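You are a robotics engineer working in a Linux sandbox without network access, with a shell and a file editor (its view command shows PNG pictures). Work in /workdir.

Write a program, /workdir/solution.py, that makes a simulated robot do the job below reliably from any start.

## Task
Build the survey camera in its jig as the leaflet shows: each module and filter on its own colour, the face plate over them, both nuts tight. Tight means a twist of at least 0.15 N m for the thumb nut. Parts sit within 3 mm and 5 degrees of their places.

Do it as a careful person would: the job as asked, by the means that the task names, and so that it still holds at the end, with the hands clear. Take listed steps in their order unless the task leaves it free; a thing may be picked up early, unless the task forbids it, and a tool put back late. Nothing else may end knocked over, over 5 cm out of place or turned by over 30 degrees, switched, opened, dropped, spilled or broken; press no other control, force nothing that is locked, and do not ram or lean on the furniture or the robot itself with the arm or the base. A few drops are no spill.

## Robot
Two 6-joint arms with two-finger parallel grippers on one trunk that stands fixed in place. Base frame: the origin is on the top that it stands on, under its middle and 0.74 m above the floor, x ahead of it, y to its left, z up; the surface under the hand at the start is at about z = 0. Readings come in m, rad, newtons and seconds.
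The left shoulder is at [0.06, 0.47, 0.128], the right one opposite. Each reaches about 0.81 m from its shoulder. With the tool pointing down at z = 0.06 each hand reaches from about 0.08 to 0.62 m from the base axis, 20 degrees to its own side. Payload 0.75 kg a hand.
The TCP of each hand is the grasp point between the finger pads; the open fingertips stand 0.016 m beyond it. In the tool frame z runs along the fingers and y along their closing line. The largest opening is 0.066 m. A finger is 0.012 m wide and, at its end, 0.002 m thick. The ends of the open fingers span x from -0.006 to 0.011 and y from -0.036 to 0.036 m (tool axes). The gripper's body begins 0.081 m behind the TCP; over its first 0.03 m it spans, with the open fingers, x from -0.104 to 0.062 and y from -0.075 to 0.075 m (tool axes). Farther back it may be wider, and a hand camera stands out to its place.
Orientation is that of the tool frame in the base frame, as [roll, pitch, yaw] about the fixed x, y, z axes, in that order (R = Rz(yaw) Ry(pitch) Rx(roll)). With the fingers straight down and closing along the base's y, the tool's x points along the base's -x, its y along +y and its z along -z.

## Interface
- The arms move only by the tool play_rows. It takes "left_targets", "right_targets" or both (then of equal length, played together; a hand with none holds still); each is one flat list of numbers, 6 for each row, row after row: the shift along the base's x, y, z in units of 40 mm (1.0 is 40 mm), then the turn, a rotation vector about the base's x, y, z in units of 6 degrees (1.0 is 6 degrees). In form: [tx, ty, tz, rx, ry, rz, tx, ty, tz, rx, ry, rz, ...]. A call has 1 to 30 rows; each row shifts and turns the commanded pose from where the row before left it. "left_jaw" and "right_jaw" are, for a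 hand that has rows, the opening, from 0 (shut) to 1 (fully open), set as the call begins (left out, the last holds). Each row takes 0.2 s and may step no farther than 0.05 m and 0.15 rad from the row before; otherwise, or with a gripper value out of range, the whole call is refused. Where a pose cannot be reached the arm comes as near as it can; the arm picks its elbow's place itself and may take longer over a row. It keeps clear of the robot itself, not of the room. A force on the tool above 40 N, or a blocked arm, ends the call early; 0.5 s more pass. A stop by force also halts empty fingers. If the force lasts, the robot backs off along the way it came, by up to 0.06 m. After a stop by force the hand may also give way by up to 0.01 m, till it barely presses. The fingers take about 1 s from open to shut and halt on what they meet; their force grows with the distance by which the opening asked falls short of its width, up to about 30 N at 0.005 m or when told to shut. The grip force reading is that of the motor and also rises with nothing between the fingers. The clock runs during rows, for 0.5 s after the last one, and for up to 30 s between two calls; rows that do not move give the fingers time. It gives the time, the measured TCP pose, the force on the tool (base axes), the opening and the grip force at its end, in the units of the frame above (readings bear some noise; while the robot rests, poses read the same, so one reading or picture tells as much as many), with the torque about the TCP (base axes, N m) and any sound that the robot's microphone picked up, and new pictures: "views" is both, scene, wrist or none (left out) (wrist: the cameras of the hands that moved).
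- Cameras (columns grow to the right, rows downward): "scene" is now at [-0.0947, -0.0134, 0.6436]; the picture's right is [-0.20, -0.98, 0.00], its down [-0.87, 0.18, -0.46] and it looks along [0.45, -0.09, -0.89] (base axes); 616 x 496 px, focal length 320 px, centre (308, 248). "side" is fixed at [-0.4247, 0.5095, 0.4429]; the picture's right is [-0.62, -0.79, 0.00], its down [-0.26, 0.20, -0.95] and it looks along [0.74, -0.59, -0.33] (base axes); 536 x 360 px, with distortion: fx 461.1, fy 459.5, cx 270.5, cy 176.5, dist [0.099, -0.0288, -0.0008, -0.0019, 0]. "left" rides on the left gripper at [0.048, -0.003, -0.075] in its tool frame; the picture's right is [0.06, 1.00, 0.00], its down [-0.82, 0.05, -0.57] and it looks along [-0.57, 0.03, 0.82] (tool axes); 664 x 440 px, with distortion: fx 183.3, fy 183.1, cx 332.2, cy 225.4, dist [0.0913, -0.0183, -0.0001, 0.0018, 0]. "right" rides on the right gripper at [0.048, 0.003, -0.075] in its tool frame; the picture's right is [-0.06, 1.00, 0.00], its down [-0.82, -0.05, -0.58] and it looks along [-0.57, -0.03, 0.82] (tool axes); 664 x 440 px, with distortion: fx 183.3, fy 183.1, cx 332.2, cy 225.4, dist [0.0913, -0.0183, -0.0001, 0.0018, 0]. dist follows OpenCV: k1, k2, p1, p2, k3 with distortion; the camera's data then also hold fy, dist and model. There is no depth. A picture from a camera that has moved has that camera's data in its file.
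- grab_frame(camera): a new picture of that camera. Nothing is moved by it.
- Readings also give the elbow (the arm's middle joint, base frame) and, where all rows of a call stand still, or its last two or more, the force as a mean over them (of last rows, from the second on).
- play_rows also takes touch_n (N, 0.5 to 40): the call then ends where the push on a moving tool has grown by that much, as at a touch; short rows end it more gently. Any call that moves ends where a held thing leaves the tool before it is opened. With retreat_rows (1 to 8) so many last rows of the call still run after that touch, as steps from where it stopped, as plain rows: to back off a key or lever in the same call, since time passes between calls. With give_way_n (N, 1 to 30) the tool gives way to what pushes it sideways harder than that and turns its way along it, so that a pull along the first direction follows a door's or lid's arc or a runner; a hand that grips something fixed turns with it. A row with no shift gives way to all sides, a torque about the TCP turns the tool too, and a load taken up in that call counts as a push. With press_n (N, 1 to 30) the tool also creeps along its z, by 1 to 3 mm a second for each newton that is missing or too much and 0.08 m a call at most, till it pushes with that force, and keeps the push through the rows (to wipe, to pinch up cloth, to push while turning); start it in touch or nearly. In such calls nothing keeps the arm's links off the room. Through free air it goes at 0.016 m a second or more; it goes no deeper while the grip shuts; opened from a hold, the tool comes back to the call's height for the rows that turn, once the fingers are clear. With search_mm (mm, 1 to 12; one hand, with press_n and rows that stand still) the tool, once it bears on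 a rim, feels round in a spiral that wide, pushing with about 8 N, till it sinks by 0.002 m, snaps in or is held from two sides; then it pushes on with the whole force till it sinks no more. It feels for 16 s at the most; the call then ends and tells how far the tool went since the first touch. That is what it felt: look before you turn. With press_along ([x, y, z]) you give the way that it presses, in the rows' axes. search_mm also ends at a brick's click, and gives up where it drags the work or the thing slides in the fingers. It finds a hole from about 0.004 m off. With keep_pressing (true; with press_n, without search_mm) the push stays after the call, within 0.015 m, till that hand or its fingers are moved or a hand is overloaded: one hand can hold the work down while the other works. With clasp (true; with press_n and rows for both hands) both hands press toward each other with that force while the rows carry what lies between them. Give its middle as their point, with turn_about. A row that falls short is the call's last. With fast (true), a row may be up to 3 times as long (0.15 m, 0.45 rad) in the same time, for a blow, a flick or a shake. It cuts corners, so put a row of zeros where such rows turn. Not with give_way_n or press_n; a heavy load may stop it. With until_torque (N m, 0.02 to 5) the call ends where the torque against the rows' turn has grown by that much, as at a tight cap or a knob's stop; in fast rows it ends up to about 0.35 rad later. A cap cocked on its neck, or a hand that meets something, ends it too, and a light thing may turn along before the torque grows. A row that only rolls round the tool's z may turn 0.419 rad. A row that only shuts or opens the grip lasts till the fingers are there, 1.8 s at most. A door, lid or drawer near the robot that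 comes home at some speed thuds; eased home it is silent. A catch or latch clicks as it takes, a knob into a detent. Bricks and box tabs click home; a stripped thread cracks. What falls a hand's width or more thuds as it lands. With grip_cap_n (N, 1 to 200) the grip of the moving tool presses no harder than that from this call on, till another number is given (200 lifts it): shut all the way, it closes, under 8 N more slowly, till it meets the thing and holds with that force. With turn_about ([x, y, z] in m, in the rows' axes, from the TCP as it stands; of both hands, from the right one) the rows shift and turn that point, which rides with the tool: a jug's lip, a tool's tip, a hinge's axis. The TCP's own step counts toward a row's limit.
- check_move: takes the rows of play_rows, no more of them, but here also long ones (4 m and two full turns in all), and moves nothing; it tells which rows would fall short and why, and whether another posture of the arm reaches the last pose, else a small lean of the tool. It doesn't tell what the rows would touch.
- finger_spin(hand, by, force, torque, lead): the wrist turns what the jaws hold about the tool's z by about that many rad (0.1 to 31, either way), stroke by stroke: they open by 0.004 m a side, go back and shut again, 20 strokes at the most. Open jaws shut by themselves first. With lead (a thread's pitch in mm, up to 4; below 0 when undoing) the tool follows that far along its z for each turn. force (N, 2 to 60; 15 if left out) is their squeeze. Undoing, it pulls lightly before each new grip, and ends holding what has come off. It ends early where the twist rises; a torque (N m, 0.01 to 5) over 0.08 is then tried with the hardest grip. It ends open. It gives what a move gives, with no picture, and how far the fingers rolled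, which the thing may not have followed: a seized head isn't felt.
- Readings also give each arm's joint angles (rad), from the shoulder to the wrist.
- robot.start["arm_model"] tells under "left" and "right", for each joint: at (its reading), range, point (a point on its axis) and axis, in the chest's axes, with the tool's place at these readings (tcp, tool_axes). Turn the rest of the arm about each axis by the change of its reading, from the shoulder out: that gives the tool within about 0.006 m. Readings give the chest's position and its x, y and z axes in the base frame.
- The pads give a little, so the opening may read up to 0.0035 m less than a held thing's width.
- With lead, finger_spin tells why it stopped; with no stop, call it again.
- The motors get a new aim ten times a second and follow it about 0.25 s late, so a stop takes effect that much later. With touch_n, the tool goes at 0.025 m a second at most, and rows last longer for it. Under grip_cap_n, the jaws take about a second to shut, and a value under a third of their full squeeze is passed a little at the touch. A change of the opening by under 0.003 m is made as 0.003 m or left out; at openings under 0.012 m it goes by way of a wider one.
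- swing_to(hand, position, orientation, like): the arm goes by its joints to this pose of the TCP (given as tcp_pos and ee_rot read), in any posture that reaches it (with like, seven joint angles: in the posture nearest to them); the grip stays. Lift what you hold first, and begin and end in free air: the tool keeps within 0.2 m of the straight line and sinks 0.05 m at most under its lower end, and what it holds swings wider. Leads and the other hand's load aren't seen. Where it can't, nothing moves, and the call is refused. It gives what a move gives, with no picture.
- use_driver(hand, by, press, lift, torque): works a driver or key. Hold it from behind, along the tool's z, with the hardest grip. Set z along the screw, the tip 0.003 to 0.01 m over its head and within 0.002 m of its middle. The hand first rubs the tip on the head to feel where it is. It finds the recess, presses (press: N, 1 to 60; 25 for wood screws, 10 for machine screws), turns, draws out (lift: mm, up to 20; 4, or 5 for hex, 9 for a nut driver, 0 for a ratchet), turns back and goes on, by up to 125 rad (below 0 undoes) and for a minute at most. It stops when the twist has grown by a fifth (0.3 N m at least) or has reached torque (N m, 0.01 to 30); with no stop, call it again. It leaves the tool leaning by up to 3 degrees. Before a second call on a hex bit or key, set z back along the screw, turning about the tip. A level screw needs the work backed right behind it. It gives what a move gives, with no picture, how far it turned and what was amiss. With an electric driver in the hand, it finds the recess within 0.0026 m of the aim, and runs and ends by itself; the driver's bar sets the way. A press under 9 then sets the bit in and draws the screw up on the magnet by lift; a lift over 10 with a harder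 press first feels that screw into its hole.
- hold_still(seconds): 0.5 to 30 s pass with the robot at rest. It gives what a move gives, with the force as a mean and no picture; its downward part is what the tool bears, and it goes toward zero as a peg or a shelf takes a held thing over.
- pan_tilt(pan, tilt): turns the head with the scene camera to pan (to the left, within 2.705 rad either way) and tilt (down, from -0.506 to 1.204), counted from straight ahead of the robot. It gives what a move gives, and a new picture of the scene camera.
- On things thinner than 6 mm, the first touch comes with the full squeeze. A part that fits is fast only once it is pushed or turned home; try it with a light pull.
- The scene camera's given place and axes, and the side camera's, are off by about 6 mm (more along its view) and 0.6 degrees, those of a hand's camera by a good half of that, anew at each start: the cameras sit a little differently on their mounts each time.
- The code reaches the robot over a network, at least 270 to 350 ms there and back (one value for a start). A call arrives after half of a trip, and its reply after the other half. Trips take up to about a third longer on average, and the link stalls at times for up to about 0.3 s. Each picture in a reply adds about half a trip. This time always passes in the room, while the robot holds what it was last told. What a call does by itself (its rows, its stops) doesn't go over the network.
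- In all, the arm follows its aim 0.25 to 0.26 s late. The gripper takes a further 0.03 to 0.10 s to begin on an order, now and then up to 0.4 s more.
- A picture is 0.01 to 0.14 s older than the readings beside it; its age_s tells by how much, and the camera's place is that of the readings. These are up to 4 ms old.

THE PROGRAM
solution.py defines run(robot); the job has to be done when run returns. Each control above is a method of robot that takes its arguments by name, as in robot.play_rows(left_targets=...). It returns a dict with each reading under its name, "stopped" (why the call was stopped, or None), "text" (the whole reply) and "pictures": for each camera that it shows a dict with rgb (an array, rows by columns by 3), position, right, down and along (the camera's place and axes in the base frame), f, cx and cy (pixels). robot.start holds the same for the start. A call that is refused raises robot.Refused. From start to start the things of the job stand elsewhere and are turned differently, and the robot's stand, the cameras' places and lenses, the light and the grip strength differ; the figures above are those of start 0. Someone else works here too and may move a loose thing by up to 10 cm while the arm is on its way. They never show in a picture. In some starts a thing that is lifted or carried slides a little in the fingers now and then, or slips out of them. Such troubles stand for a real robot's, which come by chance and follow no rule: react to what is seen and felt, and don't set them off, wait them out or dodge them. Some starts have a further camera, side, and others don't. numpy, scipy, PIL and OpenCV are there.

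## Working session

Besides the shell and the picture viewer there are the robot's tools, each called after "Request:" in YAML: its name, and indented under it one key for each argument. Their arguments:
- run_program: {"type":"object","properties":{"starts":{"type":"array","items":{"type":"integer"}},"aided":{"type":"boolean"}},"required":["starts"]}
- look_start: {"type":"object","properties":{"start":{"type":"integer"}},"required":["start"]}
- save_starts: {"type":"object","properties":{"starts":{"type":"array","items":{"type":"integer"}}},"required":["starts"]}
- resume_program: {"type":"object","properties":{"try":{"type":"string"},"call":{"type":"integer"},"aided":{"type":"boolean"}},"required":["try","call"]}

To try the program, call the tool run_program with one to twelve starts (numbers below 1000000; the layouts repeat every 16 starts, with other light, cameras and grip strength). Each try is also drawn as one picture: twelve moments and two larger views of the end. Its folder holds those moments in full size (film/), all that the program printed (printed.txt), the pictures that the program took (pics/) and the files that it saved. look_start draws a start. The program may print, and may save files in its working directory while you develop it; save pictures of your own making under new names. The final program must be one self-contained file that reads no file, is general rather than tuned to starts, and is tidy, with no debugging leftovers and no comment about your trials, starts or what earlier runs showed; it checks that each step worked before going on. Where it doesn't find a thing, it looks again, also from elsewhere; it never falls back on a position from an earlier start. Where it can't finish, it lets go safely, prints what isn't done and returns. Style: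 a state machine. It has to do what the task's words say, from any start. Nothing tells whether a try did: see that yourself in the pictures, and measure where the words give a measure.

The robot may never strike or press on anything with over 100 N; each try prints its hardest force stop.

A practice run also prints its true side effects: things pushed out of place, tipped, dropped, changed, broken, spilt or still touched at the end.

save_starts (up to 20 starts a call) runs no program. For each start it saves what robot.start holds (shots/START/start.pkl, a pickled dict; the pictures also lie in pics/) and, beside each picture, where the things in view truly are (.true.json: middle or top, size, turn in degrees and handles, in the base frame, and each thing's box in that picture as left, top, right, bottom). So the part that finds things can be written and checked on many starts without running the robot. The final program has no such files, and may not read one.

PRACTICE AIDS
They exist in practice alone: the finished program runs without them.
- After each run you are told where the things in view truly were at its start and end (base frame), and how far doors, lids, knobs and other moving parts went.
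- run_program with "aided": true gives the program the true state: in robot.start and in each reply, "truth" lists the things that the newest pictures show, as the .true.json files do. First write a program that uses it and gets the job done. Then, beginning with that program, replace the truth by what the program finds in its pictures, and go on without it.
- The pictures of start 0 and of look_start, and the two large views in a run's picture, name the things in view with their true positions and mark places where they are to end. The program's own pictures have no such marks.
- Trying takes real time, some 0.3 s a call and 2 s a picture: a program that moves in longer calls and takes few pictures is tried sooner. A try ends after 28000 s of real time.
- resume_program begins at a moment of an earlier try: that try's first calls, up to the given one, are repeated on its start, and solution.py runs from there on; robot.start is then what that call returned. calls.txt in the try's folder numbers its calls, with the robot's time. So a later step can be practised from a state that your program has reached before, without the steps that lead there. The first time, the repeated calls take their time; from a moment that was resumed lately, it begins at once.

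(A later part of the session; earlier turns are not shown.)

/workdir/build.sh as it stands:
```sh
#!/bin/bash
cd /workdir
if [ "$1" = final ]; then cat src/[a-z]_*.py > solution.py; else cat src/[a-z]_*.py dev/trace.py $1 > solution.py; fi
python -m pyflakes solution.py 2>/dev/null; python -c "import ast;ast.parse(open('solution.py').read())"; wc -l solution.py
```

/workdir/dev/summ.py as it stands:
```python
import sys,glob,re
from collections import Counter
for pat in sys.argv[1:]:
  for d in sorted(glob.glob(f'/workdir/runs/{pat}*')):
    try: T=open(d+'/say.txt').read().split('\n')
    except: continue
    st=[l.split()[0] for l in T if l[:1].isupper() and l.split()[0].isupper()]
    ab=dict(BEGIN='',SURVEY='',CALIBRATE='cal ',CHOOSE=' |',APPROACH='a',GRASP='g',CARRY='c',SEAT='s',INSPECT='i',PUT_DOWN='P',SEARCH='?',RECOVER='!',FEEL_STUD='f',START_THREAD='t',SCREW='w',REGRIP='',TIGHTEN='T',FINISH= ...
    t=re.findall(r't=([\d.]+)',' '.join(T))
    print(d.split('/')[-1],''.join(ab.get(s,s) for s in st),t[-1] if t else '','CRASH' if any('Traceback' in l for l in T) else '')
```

Request:
run_program:
  starts: [161,163,165,145]
  aided: true

```text
start 161: the program ran to its end; ended at 470 s after 190 calls; force stops 0; side effects: none; picture: runs/065_start161/film.png
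truly, at the start (base frame, m): blue camera module middle [0.282, 0.289, 0.02], turned -112.0 degrees; blue lens filter middle [0.182, -0.06, 0.009], turned -144.0 degrees; green camera module middle [0.436, 0.458, 0.02], turned 170.0 degrees; green lens filter middle [0.342, -0.006, 0.009], turned 97.0 degrees; red camera module middle [0.286, 0.539, 0.02], turned 32.0 degrees; red lens filter middle [0.387, 0.077, 0.009], turned 31.0 degrees; purple camera module middle [0.443, 0.302, 0.02], turned -71.0 degrees; purple lens filter middle [0.28, -0.009, 0.009], turned -164.0 degrees; face plate middle [0.186, -0.289, 0.013], turned -124.0 degrees; thumb nut middle [0.33, 0.357, 0.011], turned -5.0 degrees; thumb nut middle [0.075, 0.11, 0.011], turned 58.0 degrees; tablet computer middle [0.663, -0.4, 0.004], turned -86.0 degrees; camera housing middle [0.288, 0.12, 0.032], turned -90.0 degrees; power bank middle [0.663, -0.72, 0.008], turned -94.0 degrees; torch middle [0.663, 0.64, 0.022], turned -94.0 degrees
truly, at the end (base frame, m): blue camera module middle [0.273, 0.289, 0.02], turned -113.0 degrees; blue lens filter middle [0.182, -0.06, 0.009], turned -144.0 degrees; green camera module middle [0.436, 0.458, 0.02], turned 170.0 degrees; green lens filter middle [0.342, -0.006, 0.009], turned 97.0 degrees; red camera module middle [0.286, 0.539, 0.02], turned 32.0 degrees; red lens filter middle [0.387, 0.077, 0.009], turned 31.0 degrees; purple camera module middle [0.443, 0.302, 0.02], turned -71.0 degrees; purple lens filter middle [0.28, -0.009, 0.009], turned -164.0 degrees; face plate middle [0.289, 0.12, 0.059], turned 89.0 degrees; thumb nut middle [0.31, 0.281, 0.011], turned -157.0 degrees; thumb nut middle [0.287, 0.052, 0.06], turned 74.0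 degrees; camera housing middle [0.288, 0.12, 0.032], turned -91.0 degrees; torch middle [0.663, 0.64, 0.022], turned -94.0 degrees; tablet computer middle [0.663, -0.4, 0.004], turned -86.0 degrees
Stopped: test. Not done: red camera module, green camera module, blue camera module, purple camera module, red lens filter, green lens filter, blue lens filter, purple lens filter, gold thumb nut
visits to trouble states: {'retrieve': 2}

start 163: the program ran to its end; ended at 499 s after 215 calls; force stops 0; side effects: none; picture: runs/065_start163/film.png
truly, at the start (base frame, m): blue camera module middle [0.321, 0.125, 0.02], turned 97.0 degrees; blue lens filter middle [0.178, -0.217, 0.009], turned -143.0 degrees; green camera module middle [0.148, 0.2, 0.02], turned 159.0 degrees; green lens filter middle [0.292, -0.401, 0.009], turned 71.0 degrees; red camera module middle [0.177, 0.303, 0.02], turned -96.0 degrees; red lens filter middle [0.056, -0.242, 0.009], turned -126.0 degrees; purple camera module middle [0.441, 0.027, 0.02], turned -62.0 degrees; purple lens filter middle [0.15, 0.052, 0.009], turned -58.0 degrees; face plate middle [0.417, -0.094, 0.013], turned -96.0 degrees; thumb nut middle [0.389, 0.296, 0.011], turned 85.0 degrees; thumb nut middle [0.121, 0.106, 0.011], turned 131.0 degrees; camera housing middle [0.288, -0.08, 0.032], turned -90.0 degrees; torch middle [0.663, 0.44, 0.022], turned -94.0 degrees; leaflet middle [0.66, -0.125, 0.133], turned -95.0 degrees
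truly, at the end (base frame, m): blue camera module middle [0.321, 0.125, 0.02], turned 97.0 degrees; blue lens filter middle [0.178, -0.217, 0.009], turned -143.0 degrees; green camera module middle [0.148, 0.2, 0.02], turned 159.0 degrees; green lens filter middle [0.292, -0.401, 0.009], turned 71.0 degrees; red camera module middle [0.177, 0.303, 0.02], turned -96.0 degrees; red lens filter middle [0.056, -0.242, 0.009], turned -126.0 degrees; purple camera module middle [0.441, 0.027, 0.02], turned -62.0 degrees; purple lens filter middle [0.15, 0.052, 0.009], turned -58.0 degrees; face plate middle [0.288, -0.079, 0.059], turned -91.0 degrees; thumb nut middle [0.29, 0.087, 0.011], turned 171.0 degrees; thumb nut middle [0.287, -0.148, 0.06], turned 21.0 degrees; torch middle [0.663, 0.44, 0.022], turned -94.0 degrees; camera housing middle [0.288, -0.08, 0.032], turned -91.0 degrees
Stopped: test. Not done: red camera module, green camera module, blue camera module, purple camera module, red lens filter, green lens filter, blue lens filter, purple lens filter, gold thumb nut
visits to trouble states: {'put_down': 1, 'retrieve': 1}

start 165: the program ran to its end; ended at 498 s after 192 calls; force stops 0; side effects: none; picture: runs/065_start165/film.png
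truly, at the start (base frame, m): blue camera module middle [0.363, 0.36, 0.02], turned 113.0 degrees; blue lens filter middle [0.413, 0.098, 0.009], turned 66.0 degrees; green camera module middle [0.16, 0.114, 0.02], turned 74.0 degrees; green lens filter middle [0.406, -0.001, 0.009], turned -77.0 degrees; red camera module middle [0.482, 0.187, 0.02], turned 77.0 degrees; red lens filter middle [0.483, -0.063, 0.009], turned 88.0 degrees; purple camera module middle [0.233, 0.367, 0.02], turned 84.0 degrees; purple lens filter middle [0.241, -0.143, 0.009], turned 166.0 degrees; face plate middle [0.198, -0.272, 0.013], turned 162.0 degrees; thumb nut middle [0.386, 0.204, 0.011], turned -79.0 degrees; thumb nut middle [0.274, 0.229, 0.011], turned 57.0 degrees; tablet computer middle [0.663, -0.5, 0.004], turned -86.0 degrees; camera housing middle [0.288, 0.02, 0.032], turned -90.0 degrees
truly, at the end (base frame, m): blue camera module middle [0.363, 0.36, 0.02], turned 113.0 degrees; blue lens filter middle [0.413, 0.098, 0.009], turned 66.0 degrees; green camera module middle [0.16, 0.114, 0.02], turned 74.0 degrees; green lens filter middle [0.406, -0.001, 0.009], turned -77.0 degrees; red camera module middle [0.482, 0.187, 0.02], turned 77.0 degrees; red lens filter middle [0.483, -0.063, 0.009], turned 88.0 degrees; purple camera module middle [0.233, 0.367, 0.02], turned 84.0 degrees; purple lens filter middle [0.241, -0.143, 0.009], turned 166.0 degrees; face plate middle [0.288, 0.02, 0.059], turned -90.0 degrees; thumb nut middle [0.287, -0.048, 0.06], turned 1.0 degrees; thumb nut middle [0.29, 0.185, 0.011], turned 177.0 degrees; torch middle [0.663, 0.54, 0.022], turned -94.0 degrees; tablet computer middle [0.663, -0.5, 0.004], turned -86.0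 degrees
Stopped: test. Not done: red camera module, green camera module, blue camera module, purple camera module, red lens filter, green lens filter, blue lens filter, purple lens filter, gold thumb nut
visits to trouble states: {'put_down': 1, 'retrieve': 1}

start 145: the program ran to its end; ended at 434 s after 188 calls; force stops 0; side effects: none; picture: runs/065_start145/film.png
truly, at the start (base frame, m): blue camera module middle [0.282, 0.289, 0.02], turned -112.0 degrees; blue lens filter middle [0.182, -0.06, 0.009], turned -144.0 degrees; green camera module middle [0.436, 0.458, 0.02], turned 170.0 degrees; green lens filter middle [0.342, -0.006, 0.009], turned 97.0 degrees; red camera module middle [0.286, 0.539, 0.02], turned 32.0 degrees; red lens filter middle [0.387, 0.077, 0.009], turned 31.0 degrees; purple camera module middle [0.443, 0.302, 0.02], turned -71.0 degrees; purple lens filter middle [0.28, -0.009, 0.009], turned -164.0 degrees; face plate middle [0.186, -0.289, 0.013], turned -124.0 degrees; thumb nut middle [0.33, 0.357, 0.011], turned -5.0 degrees; thumb nut middle [0.075, 0.11, 0.011], turned 58.0 degrees; tablet computer middle [0.663, -0.4, 0.004], turned -86.0 degrees; camera housing middle [0.288, 0.12, 0.032], turned -90.0 degrees; power bank middle [0.663, -0.72, 0.008], turned -94.0 degrees
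truly, at the end (base frame, m): blue camera module middle [0.273, 0.29, 0.02], turned -113.0 degrees; blue lens filter middle [0.182, -0.06, 0.009], turned -144.0 degrees; green camera module middle [0.436, 0.458, 0.02], turned 170.0 degrees; green lens filter middle [0.342, -0.006, 0.009], turned 97.0 degrees; red camera module middle [0.286, 0.539, 0.02], turned 32.0 degrees; red lens filter middle [0.387, 0.077, 0.009], turned 31.0 degrees; purple camera module middle [0.443, 0.302, 0.02], turned -71.0 degrees; purple lens filter middle [0.28, -0.009, 0.009], turned -164.0 degrees; face plate middle [0.288, 0.12, 0.059], turned 89.0 degrees; thumb nut middle [0.303, 0.278, 0.011], turned -151.0 degrees; thumb nut middle [0.287, 0.052, 0.06], turned 169.0 degrees; camera housing middle [0.288, 0.12, 0.032], turned -91.0 degrees; tablet computer middle [0.663, -0.4, 0.004], turned -86.0 degrees
Stopped: test. Not done: red camera module, green camera module, blue camera module, purple camera module, red lens filter, green lens filter, blue lens filter, purple lens filter, gold thumb nut
visits to trouble states: {'retrieve': 1}
```

```bash
cd /workdir && rm -rf dev/src_065_backup && cp -r src dev/src_065_backup && ./build.sh
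```

```text
2090 solution.py
```

Request:
run_program:
  starts: [167,168,169,170,171,172,173,174,175,176,177,178]
  aided: true

```text
start 167: the program ran to its end; ended at 1064 s after 477 calls; force stops 0; side effects: none; picture: runs/066_start167/film.png
truly, at the start (base frame, m): blue camera module middle [0.382, 0.364, 0.02], turned 126.0 degrees; blue lens filter middle [0.286, -0.304, 0.009], turned 17.0 degrees; green camera module middle [0.38, 0.058, 0.02], turned 2.0 degrees; green lens filter middle [0.263, -0.102, 0.009], turned 28.0 degrees; red camera module middle [0.418, 0.199, 0.02], turned -20.0 degrees; red lens filter middle [0.352, 0.16, 0.009], turned 158.0 degrees; purple camera module middle [0.276, 0.168, 0.02], turned -119.0 degrees; purple lens filter middle [0.322, -0.204, 0.009], turned 146.0 degrees; face plate middle [0.045, -0.153, 0.013], turned -152.0 degrees; thumb nut middle [0.196, 0.296, 0.011], turned 160.0 degrees; thumb nut middle [0.095, 0.248, 0.011], turned -97.0 degrees; camera housing middle [0.238, 0.02, 0.032], turned -90.0 degrees; leaflet middle [0.573, -0.04, 0.133], turned -84.0 degrees; torch middle [0.613, 0.54, 0.022], turned -94.0 degrees
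truly, at the end (base frame, m): blue camera module middle [0.263, 0.044, 0.036], turned -1.0 degrees; blue lens filter middle [0.263, 0.044, 0.052], turned 46.0 degrees; green camera module middle [0.262, -0.005, 0.036], turned 89.0 degrees; green lens filter middle [0.262, -0.005, 0.052], turned -91.0 degrees; red camera module middle [0.214, 0.045, 0.036], turned 0.0 degrees; red lens filter middle [0.214, 0.045, 0.052], turned 9.0 degrees; purple camera module middle [0.213, -0.004, 0.036], turned 179.0 degrees; purple lens filter middle [0.213, -0.004, 0.052], turned 146.0 degrees; face plate middle [0.238, 0.02, 0.058], turned -91.0 degrees; thumb nut middle [0.239, 0.088, 0.06], turned -62.0 degrees; thumb nut middle [0.237, -0.048, 0.06], turned -164.0 degrees; torch middle [0.613, 0.54, 0.022], turned -94.0 degrees; tablet computer middle [0.613, -0.5, 0.004], turned -86.0 degrees
The survey camera is built and both nuts are tight.
visits to trouble states: {'back_off': 1, 'search': 1, 'put_down': 1}

start 168: the program ran to its end; ended at 1073 s after 483 calls; force stops 0; side effects: none; picture: runs/066_start168/film.png
truly, at the start (base frame, m): blue camera module middle [0.296, 0.213, 0.02], turned -125.0 degrees; blue lens filter middle [0.357, -0.131, 0.009], turned 92.0 degrees; green camera module middle [0.309, 0.298, 0.02], turned -106.0 degrees; green lens filter middle [0.397, 0.025, 0.009], turned 44.0 degrees; red camera module middle [0.185, 0.047, 0.02], turned 90.0 degrees; red lens filter middle [0.47, -0.024, 0.009], turned 0.0 degrees; purple camera module middle [0.083, 0.255, 0.02], turned 140.0 degrees; purple lens filter middle [0.149, -0.222, 0.009], turned 126.0 degrees; face plate middle [0.346, -0.387,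 0.013], turned -24.0 degrees; thumb nut middle [0.285, 0.142, 0.011], turned -81.0 degrees; thumb nut middle [0.208, 0.226, 0.011], turned -16.0 degrees; camera housing middle [0.288, 0.02, 0.032], turned -90.0 degrees; leaflet middle [0.613, -0.061, 0.133], turned -95.0 degrees
truly, at the end (base frame, m): blue camera module middle [0.313, 0.045, 0.036], turned -90.0 degrees; blue lens filter middle [0.313, 0.045, 0.052], turned 0.0 degrees; green camera module middle [0.313, -0.005, 0.036], turned -180.0 degrees; green lens filter middle [0.313, -0.005, 0.052], turned 137.0 degrees; red camera module middle [0.263, 0.045, 0.036], turned -90.0 degrees; red lens filter middle [0.263, 0.045, 0.052], turned 30.0 degrees; purple camera module middle [0.263, -0.005, 0.036], turned 90.0 degrees; purple lens filter middle [0.263, -0.005, 0.052], turned -175.0 degrees; face plate middle [0.288, 0.02, 0.058], turned 89.0 degrees; thumb nut middle [0.287, -0.048, 0.06], turned 31.0 degrees; thumb nut middle [0.288, 0.088, 0.06], turned 122.0 degrees; torch middle [0.663, 0.54, 0.022], turned -94.0 degrees; tablet computer middle [0.663, -0.5, 0.004], turned -86.0 degrees
The survey camera is built and both nuts are tight.
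visits to trouble states: {'back_off': 1, 'put_down': 1}

start 169: the program ran to its end; ended at 997 s after 466 calls; force stops 0; side effects: none; picture: runs/066_start169/film.png
truly, at the start (base frame, m): blue camera module middle [0.4, 0.108, 0.02], turned 99.0 degrees; blue lens filter middle [0.164, 0.084, 0.009], turned 86.0 degrees; green camera module middle [0.335, 0.272, 0.02], turned -77.0 degrees; green lens filter middle [0.264, -0.184, 0.009], turned 44.0 degrees; red camera module middle [0.319, 0.181, 0.02], turned -162.0 degrees; red lens filter middle [0.213, -0.101, 0.009], turned -151.0 degrees; purple camera module middle [0.415, 0.302, 0.02], turned 29.0 degrees; purple lens filter middle [0.273, -0.106, 0.009], turned 5.0 degrees; face plate middle [0.276, -0.393, 0.013], turned 170.0 degrees; thumb nut middle [0.196, 0.167, 0.011], turned -120.0 degrees; thumb nut middle [0.396, 0.179, 0.011], turned 171.0 degrees; camera housing middle [0.288, 0.02, 0.032], turned -90.0 degrees; torch middle [0.663, 0.54, 0.022], turned -94.0 degrees; leaflet middle [0.635, -0.096, 0.133], turned -103.0 degrees
truly, at the end (base frame, m): blue camera module middle [0.314, 0.045, 0.036], turned -91.0 degrees; blue lens filter middle [0.314, 0.045, 0.052], turned 144.0 degrees; green camera module middle [0.312, -0.005, 0.036], turned -92.0 degrees; green lens filter middle [0.312, -0.005, 0.052], turned -137.0 degrees; red camera module middle [0.263, 0.046, 0.036], turned 89.0 degrees; red lens filter middle [0.263, 0.046, 0.052], turned -60.0 degrees; purple camera module middle [0.263, -0.004, 0.036], turned -91.0 degrees; purple lens filter middle [0.263, -0.004, 0.052], turned 3.0 degrees; face plate middle [0.288, 0.02, 0.058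], turned -91.0 degrees; thumb nut middle [0.287, -0.048, 0.06], turned 17.0 degrees; thumb nut middle [0.289, 0.088, 0.06], turned -83.0 degrees; torch middle [0.663, 0.54, 0.022], turned -94.0 degrees; tablet computer middle [0.663, -0.5, 0.004], turned -86.0 degrees
The survey camera is built and both nuts are tight.
visits to trouble states: {'back_off': 1, 'put_down': 1}

start 170: the program ran to its end; ended at 917 s after 408 calls; force stops 0; side effects: none; picture: runs/066_start170/film.png
truly, at the start (base frame, m): blue camera module middle [0.3, 0.259, 0.02], turned -95.0 degrees; blue lens filter middle [0.186, 0.109, 0.009], turned -63.0 degrees; green camera module middle [0.45, 0.226, 0.02], turned -87.0 degrees; green lens filter middle [0.321, -0.047, 0.009], turned -144.0 degrees; red camera module middle [0.435, 0.123, 0.02], turned -3.0 degrees; red lens filter middle [0.1, -0.052, 0.009], turned 82.0 degrees; purple camera module middle [0.424, 0.454, 0.02], turned -165.0 degrees; purple lens filter middle [0.074, -0.182, 0.009], turned -10.0 degrees; face plate middle [0.392, -0.271, 0.013], turned -116.0 degrees; thumb nut middle [0.026, 0.314, 0.011], turned 121.0 degrees; thumb nut middle [0.236, 0.265, 0.011], turned -95.0 degrees; camera housing middle [0.288, 0.07, 0.032], turned -90.0 degrees; leaflet middle [0.613, -0.037, 0.133], turned -97.0 degrees; torch middle [0.663, 0.59, 0.022], turned -94.0 degrees
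truly, at the end (base frame, m): blue camera module middle [0.313, 0.095, 0.036], turned -90.0 degrees; blue lens filter middle [0.313, 0.095, 0.052], turned 147.0 degrees; green camera module middle [0.312, 0.045, 0.036], turned -91.0 degrees; green lens filter middle [0.312, 0.045, 0.052], turned -114.0 degrees; red camera module middle [0.263, 0.095, 0.036], turned -90.0 degrees; red lens filter middle [0.263, 0.095, 0.052], turned 141.0 degrees; purple camera module middle [0.263, 0.046, 0.036], turned -1.0 degrees; purple lens filter middle [0.263, 0.046, 0.052], turned 109.0 degrees; face plate middle [0.288, 0.071, 0.058], turned -91.0 degrees; thumb nut middle [0.288, 0.138, 0.06], turned -56.0 degrees; thumb nut middle [0.287, 0.002, 0.06], turned 32.0 degrees; tablet computer middle [0.663, -0.45, 0.004], turned -86.0 degrees; torch middle [0.663, 0.59, 0.022], turned -94.0 degrees
The survey camera is built and both nuts are tight.
visits to trouble states: {'put_down': 1}

start 171: the program ran to its end; ended at 1125 s after 486 calls; force stops 0; side effects: none; picture: runs/066_start171/film.png
truly, at the start (base frame, m): blue camera module middle [0.225, 0.234, 0.02], turned 21.0 degrees; blue lens filter middle [0.329, 0.022, 0.009], turned -63.0 degrees; green camera module middle [0.352, 0.365, 0.02], turned -71.0 degrees; green lens filter middle [0.106, -0.139, 0.009], turned 101.0 degrees; red camera module middle [0.317, 0.135, 0.02], turned -67.0 degrees; red lens filter middle [0.125, 0.009, 0.009], turned -58.0 degrees; purple camera module middle [0.173, 0.23, 0.02], turned 93.0 degrees; purple lens filter middle [0.375, -0.146, 0.009], turned -82.0 degrees; face plate middle [0.226, -0.197, 0.013], turned 91.0 degrees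; thumb nut middle [0.354, 0.264, 0.011], turned 97.0 degrees; thumb nut middle [0.044, 0.256, 0.011], turned -12.0 degrees; camera housing middle [0.238, 0.02, 0.032], turned -90.0 degrees; leaflet middle [0.555, 0.068, 0.133], turned -75.0 degrees; torch middle [0.613, 0.54, 0.022], turned -94.0 degrees
truly, at the end (base frame, m): blue camera module middle [0.263, 0.046, 0.036], turned -1.0 degrees; blue lens filter middle [0.263, 0.046, 0.052], turned 149.0 degrees; green camera module middle [0.262, -0.005, 0.036], turned -91.0 degrees; green lens filter middle [0.262, -0.005, 0.052], turned 11.0 degrees; red camera module middle [0.213, 0.046, 0.036], turned -91.0 degrees; red lens filter middle [0.214, 0.046, 0.052], turned 21.0 degrees; purple camera module middle [0.213, -0.004, 0.036], turned 0.0 degrees; purple lens filter middle [0.213, -0.004, 0.052], turned -82.0 degrees; face plate middle [0.238, 0.021, 0.058], turned 89.0 degrees; thumb nut middle [0.238, 0.088, 0.06], turned -6.0 degrees; thumb nut middle [0.237, -0.048, 0.06], turned -110.0 degrees; torch middle [0.613, 0.54, 0.022], turned -94.0 degrees; tablet computer middle [0.613, -0.5, 0.004], turned -86.0 degrees
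The survey camera is built and both nuts are tight.
visits to trouble states: {'recover': 1, 'search': 1, 'retrieve': 1, 'put_down': 2}

start 172: the program ran to its end; ended at 1014 s after 500 calls; force stops 0; side effects: none; picture: runs/066_start172/film.png
truly, at the start (base frame, m): blue camera module middle [0.126, 0.145, 0.02], turned 153.0 degrees; blue lens filter middle [0.375, -0.151, 0.009], turned -45.0 degrees; green camera module middle [0.196, 0.208, 0.02], turned 45.0 degrees; green lens filter middle [0.214, -0.19, 0.009], turned -114.0 degrees; red camera module middle [0.272, 0.34, 0.02], turned 47.0 degrees; red lens filter middle [0.301, 0.168, 0.009], turned 36.0 degrees; purple camera module middle [0.026, 0.214, 0.02], turned -50.0 degrees; purple lens filter middle [0.316, -0.109, 0.009], turned 9.0 degrees; face plate middle [0.315, -0.357, 0.013], turned -120.0 degrees; thumb nut middle [0.348, 0.446, 0.011], turned 168.0 degrees; thumb nut middle [0.408, 0.368, 0.011], turned 86.0 degrees; camera housing middle [0.288, 0.02, 0.032], turned -90.0 degrees; leaflet middle [0.596, 0.099, 0.133], turned -73.0 degrees; torch middle [0.663, 0.54, 0.022], turned -94.0 degrees
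truly, at the end (base frame, m): blue camera module middle [0.314, 0.045, 0.036], turned 179.0 degrees; blue lens filter middle [0.314, 0.045, 0.052], turned 45.0 degrees; green camera module middle [0.313, -0.005, 0.036], turned 89.0 degrees; green lens filter middle [0.313, -0.005, 0.052], turned 36.0 degrees; red camera module middle [0.264, 0.045, 0.036], turned 179.0 degrees; red lens filter middle [0.264, 0.045, 0.052], turned 96.0 degrees; purple camera module middle [0.263, -0.004, 0.036], turned -1.0 degrees; purple lens filter middle [0.263, -0.004, 0.052], turned 129.0 degrees; face plate middle [0.288, 0.02, 0.058], turned -91.0 degrees; thumb nut middle [0.289, 0.088, 0.06], turned -123.0 degrees; thumb nut middle [0.287, -0.048, 0.06], turned -167.0 degrees; torch middle [0.663, 0.54, 0.022], turned -94.0 degrees; tablet computer middle [0.663, -0.5, 0.004], turned -86.0 degrees
The survey camera is built and both nuts are tight.
visits to trouble states: {'put_down': 1}

start 173: the program ran to its end; ended at 966 s after 417 calls; force stops 0; side effects: none; picture: runs/066_start173/film.png
truly, at the start (base frame, m): blue camera module middle [0.293, 0.197, 0.02], turned 65.0 degrees; blue lens filter middle [0.169, 0.035, 0.009], turned -119.0 degrees; green camera module middle [0.389, 0.065, 0.02], turned -144.0 degrees; green lens filter middle [0.261, -0.222, 0.009], turned -10.0 degrees; red camera module middle [0.288, 0.311, 0.02], turned 29.0 degrees; red lens filter middle [0.267, -0.136, 0.009], turned -144.0 degrees; purple camera module middle [0.149, 0.299, 0.02], turned 50.0 degrees; purple lens filter middle [0.197, -0.09, 0.009], turned -132.0 degrees; face plate middle [0.377, -0.376, 0.013], turned 48.0 degrees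; thumb nut middle [0.181, 0.103, 0.011], turned 70.0 degrees; thumb nut middle [0.139, 0.15, 0.011], turned 149.0 degrees; camera housing middle [0.288, 0.02, 0.032], turned -90.0 degrees; leaflet middle [0.577, 0.069, 0.133], turned -94.0 degrees
truly, at the end (base frame, m): blue camera module middle [0.313, 0.045, 0.036], turned 179.0 degrees; blue lens filter middle [0.313, 0.045, 0.052], turned 0.0 degrees; green camera module middle [0.313, -0.005, 0.036], turned -90.0 degrees; green lens filter middle [0.312, -0.004, 0.052], turned 138.0 degrees; red camera module middle [0.264, 0.045, 0.036], turned 179.0 degrees; red lens filter middle [0.264, 0.045, 0.052], turned 65.0 degrees; purple camera module middle [0.263, -0.005, 0.036], turned -1.0 degrees; purple lens filter middle [0.263, -0.004, 0.052], turned -105.0 degrees; face plate middle [0.288, 0.021, 0.058], turned 89.0 degrees; thumb nut middle [0.287, -0.048, 0.06], turned 175.0 degrees; thumb nut middle [0.289, 0.088, 0.06], turned -72.0 degrees; torch middle [0.663, 0.54, 0.022], turned -94.0 degrees; tablet computer middle [0.663, -0.5, 0.004], turned -86.0 degrees
The survey camera is built and both nuts are tight.
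visits to trouble states: {'search': 1, 'put_down': 1}

start 174: the program ran to its end; ended at 989 s after 460 calls; force stops 0; side effects: none; picture: runs/066_start174/film.png
truly, at the start (base frame, m): blue camera module middle [0.35, 0.368, 0.02], turned -69.0 degrees; blue lens filter middle [0.37, -0.329, 0.009], turned -42.0 degrees; green camera module middle [0.395, -0.036, 0.02], turned 77.0 degrees; green lens filter middle [0.345, -0.186, 0.009], turned 19.0 degrees; red camera module middle [0.3, 0.251, 0.02], turned -172.0 degrees; red lens filter middle [0.375, 0.169, 0.009], turned -94.0 degrees; purple camera module middle [0.302, 0.191, 0.02], turned -115.0 degrees; purple lens filter middle [0.183, -0.039, 0.009], turned -124.0 degrees; face plate middle [0.185, -0.242, 0.013], turned 114.0 degrees; thumb nut middle [0.109, 0.178, 0.011], turned 35.0 degrees; thumb nut middle [0.209, 0.415, 0.011], turned 27.0 degrees; camera housing middle [0.288, 0.07, 0.032], turned -90.0 degrees; leaflet middle [0.563, 0.067, 0.133], turned -83.0 degrees
truly, at the end (base frame, m): blue camera module middle [0.313, 0.095, 0.036], turned -90.0 degrees; blue lens filter middle [0.313, 0.095, 0.052], turned -104.0 degrees; green camera module middle [0.312, 0.045, 0.036], turned 89.0 degrees; green lens filter middle [0.312, 0.046, 0.052], turned 18.0 degrees; red camera module middle [0.263, 0.095, 0.036], turned 180.0 degrees; red lens filter middle [0.263, 0.095, 0.052], turned -125.0 degrees; purple camera module middle [0.263, 0.046, 0.036], turned 89.0 degrees; purple lens filter middle [0.262, 0.046, 0.052], turned 56.0 degrees; face plate middle [0.288, 0.07, 0.058], turned 90.0 degrees; thumb nut middle [0.287, 0.002, 0.06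], turned -161.0 degrees; thumb nut middle [0.288, 0.138, 0.06], turned 105.0 degrees; tablet computer middle [0.663, -0.45, 0.004], turned -86.0 degrees; torch middle [0.663, 0.59, 0.022], turned -94.0 degrees; camera housing middle [0.288, 0.07, 0.032], turned -90.0 degrees
The survey camera is built and both nuts are tight.
visits to trouble states: {'put_down': 1}

start 175: the program ran to its end; ended at 1013 s after 487 calls; force stops 0; side effects: none; picture: runs/066_start175/film.png
truly, at the start (base frame, m): blue camera module middle [0.47, 0.179, 0.02], turned 166.0 degrees; blue lens filter middle [0.082, -0.147, 0.009], turned 8.0 degrees; green camera module middle [0.417, 0.013, 0.02], turned -176.0 degrees; green lens filter middle [0.398, 0.101, 0.009], turned -167.0 degrees; red camera module middle [0.443, 0.378, 0.02], turned 86.0 degrees; red lens filter middle [0.297, 0.197, 0.009], turned -175.0 degrees; purple camera module middle [0.307, 0.288, 0.02], turned -161.0 degrees; purple lens filter middle [0.205, -0.011, 0.009], turned 86.0 degrees; face plate middle [0.296, -0.344, 0.013], turned 176.0 degrees; thumb nut middle [0.24, 0.3, 0.011], turned -39.0 degrees; thumb nut middle [0.113, 0.065, 0.011], turned -5.0 degrees; camera housing middle [0.288, 0.02, 0.032], turned -90.0 degrees; leaflet middle [0.634, 0.097, 0.133], turned -99.0 degrees
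truly, at the end (base frame, m): blue camera module middle [0.314, 0.045, 0.036], turned -90.0 degrees; blue lens filter middle [0.313, 0.045, 0.052], turned 38.0 degrees; green camera module middle [0.313, -0.005, 0.036], turned 179.0 degrees; green lens filter middle [0.313, -0.005, 0.052], turned -107.0 degrees; red camera module middle [0.264, 0.046, 0.036], turned 179.0 degrees; red lens filter middle [0.264, 0.045, 0.052], turned 95.0 degrees; purple camera module middle [0.263, -0.004, 0.036], turned 179.0 degrees; purple lens filter middle [0.263, -0.005, 0.052], turned 115.0 degrees; face plate middle [0.288, 0.021, 0.058], turned -91.0 degrees; thumb nut middle [0.289, 0.088, 0.06], turned 73.0 degrees; thumb nut middle [0.287, -0.048, 0.06], turned 73.0 degrees; torch middle [0.663, 0.54, 0.022], turned -94.0 degrees; tablet computer middle [0.663, -0.5, 0.004], turned -86.0 degrees
The survey camera is built and both nuts are tight.
visits to trouble states: {'back_off': 1}

start 176: the program ran to its end; ended at 1032 s after 498 calls; force stops 0; side effects: none; picture: runs/066_start176/film.png
truly, at the start (base frame, m): blue camera module middle [0.323, 0.182, 0.02], turned -180.0 degrees; blue lens filter middle [0.164, -0.367, 0.009], turned 87.0 degrees; green camera module middle [0.38, 0.078, 0.02], turned 115.0 degrees; green lens filter middle [0.39, -0.016, 0.009], turned 14.0 degrees; red camera module middle [0.4, 0.196, 0.02], turned -83.0 degrees; red lens filter middle [0.222, -0.235, 0.009], turned -7.0 degrees; purple camera module middle [0.301, 0.337, 0.02], turned 11.0 degrees; purple lens filter middle [0.394, -0.323, 0.009], turned 44.0 degrees; face plate middle [0.329, -0.47, 0.013], turned 75.0 degrees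; thumb nut middle [0.134, 0.025, 0.011], turned -76.0 degrees; thumb nut middle [0.236, 0.261, 0.011], turned -54.0 degrees; camera housing middle [0.288, -0.08, 0.032], turned -90.0 degrees; leaflet middle [0.567, -0.019, 0.133], turned -88.0 degrees; torch middle [0.663, 0.44, 0.022], turned -94.0 degrees
truly, at the end (base frame, m): blue camera module middle [0.313, -0.055, 0.036], turned -90.0 degrees; blue lens filter middle [0.313, -0.055, 0.052], turned 17.0 degrees; green camera module middle [0.313, -0.104, 0.036], turned 0.0 degrees; green lens filter middle [0.313, -0.104, 0.052], turned -16.0 degrees; red camera module middle [0.263, -0.054, 0.036], turned 180.0 degrees; red lens filter middle [0.264, -0.054, 0.052], turned 173.0 degrees; purple camera module middle [0.263, -0.104, 0.036], turned 179.0 degrees; purple lens filter middle [0.263, -0.104, 0.052], turned 14.0 degrees; face plate middle [0.288, -0.079, 0.058], turned 90.0 degrees; thumb nut middle [0.287, -0.148, 0.06], turned 84.0 degrees; thumb nut middle [0.288, -0.012, 0.06], turned 77.0 degrees; torch middle [0.663, 0.44, 0.022], turned -94.0 degrees; tablet computer middle [0.663, -0.6, 0.004], turned -86.0 degrees; camera housing middle [0.288, -0.08, 0.032], turned -90.0 degrees
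The survey camera is built and both nuts are tight.
visits to trouble states: {'back_off': 2, 'put_down': 1}

start 177: the program ran to its end; ended at 965 s after 451 calls; force stops 0; side effects: none; picture: runs/066_start177/film.png
truly, at the start (base frame, m): blue camera module middle [0.282, 0.289, 0.02], turned -112.0 degrees; blue lens filter middle [0.182, -0.06, 0.009], turned -144.0 degrees; green camera module middle [0.436, 0.458, 0.02], turned 170.0 degrees; green lens filter middle [0.342, -0.006, 0.009], turned 97.0 degrees; red camera module middle [0.286, 0.539, 0.02], turned 32.0 degrees; red lens filter middle [0.387, 0.077, 0.009], turned 31.0 degrees; purple camera module middle [0.443, 0.302, 0.02], turned -71.0 degrees; purple lens filter middle [0.28, -0.009, 0.009], turned -164.0 degrees; face plate middle [0.186, -0.289, 0.013], turned -124.0 degrees; thumb nut middle [0.33, 0.357, 0.011], turned -5.0 degrees; thumb nut middle [0.075, 0.11, 0.011], turned 58.0 degrees; tablet computer middle [0.663, -0.4, 0.004], turned -86.0 degrees; camera housing middle [0.288, 0.12, 0.032], turned -90.0 degrees; power bank middle [0.663, -0.72, 0.008], turned -94.0 degrees
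truly, at the end (base frame, m): blue camera module middle [0.313, 0.145, 0.036], turned -1.0 degrees; blue lens filter middle [0.313, 0.145, 0.052], turned 36.0 degrees; green camera module middle [0.313, 0.095, 0.036], turned 90.0 degrees; green lens filter middle [0.313, 0.095, 0.052], turned 158.0 degrees; red camera module middle [0.264, 0.145, 0.036], turned 0.0 degrees; red lens filter middle [0.264, 0.146, 0.052], turned 30.0 degrees; purple camera module middle [0.263, 0.096, 0.036], turned 90.0 degrees; purple lens filter middle [0.264, 0.096, 0.052], turned 135.0 degrees; face plate middle [0.288, 0.121, 0.058], turned 89.0 degrees; thumb nut middle [0.289, 0.188, 0.06], turned -41.0 degrees; thumb nut middle [0.287, 0.052, 0.06], turned 167.0 degrees; camera housing middle [0.288, 0.12, 0.032], turned -91.0 degrees; tablet computer middle [0.663, -0.4, 0.004], turned -86.0 degrees; torch middle [0.663, 0.64, 0.022], turned -94.0 degrees
The survey camera is built and both nuts are tight.
visits to trouble states: {'back_off': 1}

start 178: the program ran to its end; ended at 1152 s after 518 calls; force stops 0; side effects: none; picture: runs/066_start178/film.png
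truly, at the start (base frame, m): blue camera module middle [0.389, -0.177, 0.02], turned -180.0 degrees; blue lens filter middle [0.087, -0.054, 0.009], turned -117.0 degrees; green camera module middle [0.443, -0.027, 0.02], turned 53.0 degrees; green lens filter middle [0.375, -0.082, 0.009], turned 19.0 degrees; red camera module middle [0.146, 0.199, 0.02], turned 179.0 degrees; red lens filter middle [0.296, 0.109, 0.009], turned 138.0 degrees; purple camera module middle [0.102, 0.296, 0.02], turned 86.0 degrees; purple lens filter middle [0.286, -0.323, 0.009], turned -177.0 degrees; face plate middle [0.36, -0.431, 0.013], turned 175.0 degrees; thumb nut middle [0.454, 0.182, 0.011], turned 117.0 degrees; thumb nut middle [0.391, 0.194, 0.011], turned 36.0 degrees; camera housing middle [0.288, -0.08, 0.032], turned -90.0 degrees; leaflet middle [0.653, -0.136, 0.133], turned -90.0 degrees
truly, at the end (base frame, m): blue camera module middle [0.313, -0.055, 0.036], turned -180.0 degrees; blue lens filter middle [0.312, -0.055, 0.052], turned -58.0 degrees; green camera module middle [0.313, -0.106, 0.036], turned -1.0 degrees; green lens filter middle [0.312, -0.106, 0.052], turned -14.0 degrees; red camera module middle [0.263, -0.054, 0.036], turned 0.0 degrees; red lens filter middle [0.262, -0.054, 0.052], turned 99.0 degrees; purple camera module middle [0.263, -0.104, 0.036], turned -92.0 degrees; purple lens filter middle [0.263, -0.104, 0.052], turned 151.0 degrees; face plate middle [0.288, -0.08, 0.058], turned -91.0 degrees; thumb nut middle [0.287, -0.148, 0.06], turned -142.0 degrees; thumb nut middle [0.289, -0.012, 0.06], turned 146.0 degrees; torch middle [0.663, 0.44, 0.022], turned -94.0 degrees; camera housing middle [0.288, -0.08,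 0.032], turned -91.0 degrees; tablet computer middle [0.663, -0.6, 0.004], turned -86.0 degrees
The survey camera is built and both nuts are tight.
visits to trouble states: {'back_off': 2, 'search': 1, 'put_down': 2}
```

```bash
cd /workdir && python dev/summ.py 066; python dev/nuts.py 066; grep -h -E "PULL says| chunk " runs/066_*/say.txt | awk '{printf "%s ", $0}' | sed 's/  */ /g'; echo; grep -n -E "^(RECOVER)" runs/066_*/say.txt | cut -c1-250; n=$(grep -n "^RECOVER" runs/066_start171/say.txt | cut -d: -f1); sed -n "$((n-32)),$((n+42))p" runs/066_start171/say.txt | cut -c1-210
```

```text
066_start167 cal  |agcsi |agcsi |agcsi |agcsbsi |agcsi |agcsi |agcsi |agcsi |aga?eagcsi |agcPagagctwwwwwwTwT |agctwwwwwwTT | DONE 1058.6 
066_start168 cal  |agcsi |agcsi |agcsi |agcsi |agcsbsi |agagagcsi |agcsi |agcsi |agcsi |agcPagctwwwwwwT |agctwwwwwwTT | DONE 1068.2 
066_start169 cal  |agcsi |agcsi |agcsi |agcsi |agcsi |agcsbsi |agcsi |agcsi |agcsi |agcPagctwwwwwwTT |agctwwwwwwT | DONE 992.1 
066_start170 cal  |agcsi |agcsi |agcsi |agcsi |agcsi |agcsi |agcsi |agcsi |agcsi |agctwwwwwwT |agcPagctwwwwwwT | DONE 911.7 
066_start171 cal  |ag!?eUPeagcsi |agcsi |agcsi |agcsi |agcsi |agcsi |agcsi |agcsi |agcsi |agcPagctwwwwwwTT |agctwwwwwwT | DONE 1119.5 
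066_start172 cal  |agcsi |agcsi |agcsi |agcsi |agcsi |agcsi |agcsi |agcsi |agcsi |agcPagctwwwwwwTTT |agctwwwwwwTTT | DONE 1008.5 
066_start173 cal  |agcsi |agcsi |agcsi |agcsi |agcsi |aga?eagcsi |agcsi |agcsi |agcsi |agcPagctwwwwwwT |agctwwwwwwT | DONE 960.7 
066_start174 cal  |agcsi |agcsi |agcsi |agcsi |agcsi |agcsi |agcsi |agcsi |agcsi |agctwwwwwwT |agcPagctwwwwwwTTT | DONE 983.1 
066_start175 cal  |agcsi |agcsi |agcsi |agcsi |agcsi |agcsi |agcsi |agcsbsi |agcsi |agctwwwwwwTTT |agctwwwwwwT | DONE 1007.7 
066_start176 cal  |agcsbsi |agcsi |agcsi |agcsi |agagcsi |agcsbsi |agcsPagcsi |agcsi |agcsi |agctwwwwwwTTT |agctwwwwwwTT | DONE 1026.7 
066_start177 cal  |agcsi |agcsi |agcsbsi |agcsi |agcsi |agcsi |agcsi |agcsi |agcsi |agctwwwwwwTwT |agctwwwTwwwTTT | DONE 959.8 
066_start178 cal  |agcsi |agcsi |agagcsbsi |agcsi |agcsi |agcsi |agcsi |aga?eagcsbsi |agcsi |agcPagctwwwwwwTwT |agcPagctwwwwwwTT | DONE 1141.9 
066_start167 past [155, 26] turned 38.3 pulls [0.29] | past [157, 17, 25] turned 38.3 pulls [0.21, 0.28]
066_start168 past [151, 24] turned 38.4 pulls [0.29] | past [161, 17, 25] turned 38.3 pulls [0.24, 0.3]
066_start169 past [-173, 60, 62] turned 38.5 pulls [0.25, 0.29] | past [157, 26] turned 38.3 pulls [0.28]
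066_start170 past [155, 30] turned 38.3 pulls [0.28] | past [157, 26] turned 38.4 pulls [0.29]
066_start171 past [160, 25, 29] turned 38.4 pulls [0.26, 0.3] | past [153, 21] turned 38.4 pulls [0.28]
066_start172 past [155, 21, 26, 29] turned 39.1 pulls [0.24, 0.26, 0.26] | past [157, 25, 27, 28] turned 39.0 pulls [0.25, 0.23, 0.28]
066_start173 past [] turned 38.5 pulls [0.3] | past [] turned 38.3 pulls [0.29]
066_start174 past [155, 27] turned 38.5 pulls [0.29] | past [156, 28, 29, 31] turned 38.9 pulls [0.25, 0.19, 0.26]
066_start175 past [154, 23, 26, 27] turned 38.6 pulls [0.26, 0.23, 0.29] | past [157, 24] turned 38.2 pulls [0.29]
066_start176 past [159, 21, 25, 28] turned 38.7 pulls [0.26, 0.28, 0.29] | past [150, 23, 26] turned 38.9 pulls [0.25, 0.29]
066_start177 past [156, 23] turned 38.1 pulls [0.29] | past [162, 23, 26, 28] turned 38.7 pulls [0.25, 0.24, 0.25]
066_start178 past [153, 26] turned 38.2 pulls [0.3] | past [153, 15, 26] turned 38.3 pulls [0.2, 0.28]
 chunk -0.56 0.02 chunk -0.85 0.01 chunk -0.89 0.07 chunk -0.62 0.08 chunk -0.33 0.02 PULL says caught tool z -0.7 chunk -0.94 0.07 chunk -0.68 0.04 chunk -1.14 0.05 chunk -0.58 0.01 chunk -1.14 0.02 chunk -0.91 -0.02 chunk -0.92 0.06 chunk -0.74 0.02 chunk -0.79 0.06 chunk -0.49 0.01 chunk -0.71 0.07 chunk -0.79 0.04 chunk -0.80 0.06 chunk -1.06 0.07 chunk -0.48 0.08 chunk -0.80 0.06 chunk -0.85 0.01 chunk -0.72 0.07 chunk -0.66 0.06 
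runs/066_start171/say.txt:51:RECOVER green camera module left c36 t=100.9 cpu=7 stopped in row 7 (left hand): the held thing left the tool; the commanded pose is now the measured one
     slide fingers 0.98 [-0. -0.  0.  0.]
     fit sight_fingers fingers 1.00 84 d [ 0.1  0.1  1.4 -3.7  0.9 -4.2] at [0.1 0.1 1.4] lean 0.2
   look#5 c18 t=56.9 w=66.0 tool [217.3  14.4  96.6] truth 
     slide housing:whi 0.40 [ -3.   -6.    0.  -52.4]
     fit calibrate housing:whi 0.94 686 d [  3.5   0.2   6.7 -20.6 -40.   27.5] at [242.5  14.2   6.7] lean 2.6
   look#6 c21 t=64.5 w=66.0 tool [241.7  -4.3 109.8] truth 
     slide housing:whi 0.74 [-6. -0.  0.  0.]
     fit calibrate housing:whi 0.91 672 d [ 0.2  0.2 -0.4 -1.8  0.   1.7] at [236.2  20.2  -0.4] lean 0.1
   look#7 c23 t=69.6 w=66.0 tool [230.9  36.5 110.8] truth 
     slide housing:whi 0.72 [-3. -0.  0.  0.]
     fit calibrate housing:whi 0.98 722 d [ 1.5  0.4 -0.1 -1.2 -4.6 -2.8] at [240.5  20.4  -0.1] lean 0.3
   look#8 c25 t=74.9 w=66.0 tool [266.1  12.4 105.8] truth 
     slide housing:whi 0.80 [ 0. -0.  0.  0.]
     fit calibrate housing:whi 0.93 682 d [ 0.3  0.3 -0.   1.7  2.1  1. ] at [242.3  20.3  -0. ] lean 0.2
   look#9 c27 t=80.1 w=66.0 tool [261.5  35.  106.6] truth 
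     slide housing:whi 0.81 [ 0. -0.  0.  0.]
     fit calibrate housing:whi 0.94 673 d [0.2 0.1 0.1 0.9 2.5 0.1] at [242.2  20.1   0.1] lean 0.2
     slide fingers 0.96 [-0. -0.  0.  0.]
     fit sight_fingers fingers 1.00 84 d [ 0.1 -0.2 -0.7  2.5  0.3 -0.1] at [ 0.1 -0.2 -0.7] lean 0.1
CHOOSE None left c27 t=80.1 cpu=6 
APPROACH green camera module left c27 t=80.1 cpu=6 
   look#10 c29 t=86.0 w=47.0 tool [356.  373.  112.5] truth [([352, 365, 20], -71.0, 0)]
     slide module:gre 0.67 [  0.   -4.    0.  349.1]
     fit sight_loose module:gre 0.88 143 d [  0.4  -1.2   0.2  10.1   2.4 -20.3] at [356.7 365.7   0.2] lean 0.6
     slide nut:gol -inf [0. 0. 0. 0.]
     fit sight_loose nut:gol 0.00 0 d [0. 0. 0. 0. 0. 0.] at [361.8 269.5   0. ] lean 0.0
GRASP green camera module left c29 t=86.0 cpu=6 
   look#11 c32 t=92.4 w=47.0 tool [356.5 368.4  67.5] truth [([352, 365, 20], -71.0, 0)]
     slide module:gre 0.69 [0. 0. 0. 0.]
     fit sight_loose module:gre 0.82 143 d [-0.4 -0.6 -0.1  6.9 12.6 -3.6] at [356.3 365.1  -0.1] lean 0.8
   grip t=98.4 w=28.8 g=32.6 tz=-0.01 q5=2.238 lag5=-3  
   follow t=100.9 w=0.0 g=25.6 tz=0.01 q5=2.241 lag5=-2 stopped in row 7 (left hand): the held thing left the tool; the commanded pose is now the measured one 
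RECOVER green camera module left c36 t=100.9 cpu=7 stopped in row 7 (left hand): the held thing left the tool; the commanded pose is now the measured one
SEARCH green camera module left c38 t=103.8 cpu=7 
EXAMINE green camera module left c40 t=109.0 cpu=7 
   look#12 c42 t=116.8 w=66.0 tool [333.6 321.9 107.6] truth [([321, 358, 15], -5.0, 90)]
     slide module:gre 0.41 [-4.  0.  0.  0.]
     fit sight_loose module:gre 0.23 26 d [   0.9    1.7   -0.1    6.5  -10.1 -102.9] at [325.7 374.9  -0.1] lean 0.7
   look#13 c44 t=124.2 w=66.0 tool [284.  390.3 110.8] truth [([321, 358, 15], -5.0, 90)]
     slide module:gre 0.35 [  0. -10.   0.   0.]
     fit sight_loose module:gre 0.38 58 d [ -2.8   3.3   0.2  21.3   5.9 -86.1] at [326.1 366.6   0.2] lean 1.3
   look#14 c46 t=131.7 w=66.0 tool [362.5 408.5 104.9] truth [([321, 358, 15], -5.0, 90)]
     slide module:gre 0.38 [ -6. -12.   0.   0.]
     fit sight_loose module:gre 0.58 80 d [  3.3   2.8  -0.6   8.1 -11.3 -99. ] at [326.1 364.1  -0.6] lean 0.8
     locate [328.9 373.3  14. ] [325.  364.5  18.7] 0.97
     hunt (array([325.2, 358.6,  14.4]), 'lean', 88, 'clear', np.float64(-1.1), array([1018., 1151.]))
RETRIEVE green camera module left c46 t=131.7 cpu=15 
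     rescue 5.8 ('left', array([325.2, 358.4,  24.7]), 'tilt', 40, 'to axis', 48)
   grip t=154.3 w=28.8 g=33.3 tz=0.0 q5=2.567 lag5=-1  
PUT_DOWN green camera module left c52 t=156.9 cpu=15 
   look#15 c55 t=168.5 w=28.8 tool [309.1 362.   42.9] truth [([293, 362, 44], -90.0, 10)]
     fit sight_held module:gre 0.80 130 d [  0.2   0.2   1.8   4.1 -47.5   0.6] at [301.4 362.5  24.9] lean 9.9
   grip t=174.4 w=46.8 g=0.1 tz=-0.02 q5=0.194 lag5=-6  
EXAMINE green camera module left c59 t=177.1 cpu=16 
   look#16 c61 t=184.1 w=65.8 tool [297.2 311.  108.4] truth [([295, 360, 20], -89.0, 0)]
     slide module:gre 0.69 [-2.  2.  0.  0.]
     fit sight_loose module:gre 0.93 138 d [ 0.9 -1.2  0.   6.2  3.7 10.1] at [298.9 360.8   0. ] lean 0.4
   look#17 c63 t=191.4 w=65.8 tool [252.3 382.3 109. ] truth [([295, 360, 20], -89.0, 0)]
     slide module:gre 0.69 [0. 0. 0. 0.]
     fit sight_loose module:gre 0.77 114 d [-0.6  1.2 -0.2  9.  -0.4  8.1] at [299.4 361.2  -0.2] lean 0.5
   look#18 c65 t=198.7 w=65.8 tool [335.6 392.5 106.6] truth [([295, 360, 20], -89.0, 0)]
     slide module:gre 0.62 [0. 0. 0. 0.]
     fit sight_loose module:gre 0.87 126 d [-0.7  0.4  0.1  8.6 -2.4  7.8] at [299.3 360.4   0.1] lean 0.5
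APPROACH green camera module left c65 t=198.7 cpu=19 
   look#19 c67 t=204.4 w=46.8 tool [299.7 356.7 108.6] truth [([295, 360, 20], -89.0, 0)]
     slide module:gre 0.68 [0. 0. 0. 0.]
     fit sight_loose module:gre 0.89 147 d [ 0.8 -0.1  0.4  5.8 -2.9  0.2] at [299.6 360.7   0.4] lean 0.4
GRASP green camera module left c67 t=204.4 cpu=20 
   look#20 c70 t=210.1 w=46.8 tool [298.5 358.   65.7] truth [([295, 360, 20], -89.0, 0)]
     slide module:gre 0.73 [0. 0. 0. 0.]
     fit sight_loose module:gre 0.77 134 d [ -0.   -0.5  -0.1  -1.5 -13.8   1.1] at [299.6 360.3  -0.1] lean 0.8
   grip t=216.1 w=28.8 g=33.8 tz=0.03 q5=-1.105 lag5=-5  
CARRY green camera module left c74 t=218.7 cpu=20 
   look#21 c75 t=219.9 w=28.8 tool [299.7 357.7 109.9] truth [([295, 361, 106], -90.0, 0)]
     fit sight_held module:gre 0.80 136 d [  0.4  -0.1  -0.1   3.1 -12.    0.4] at [300.1 361.1  85.8] lean 0.8
```

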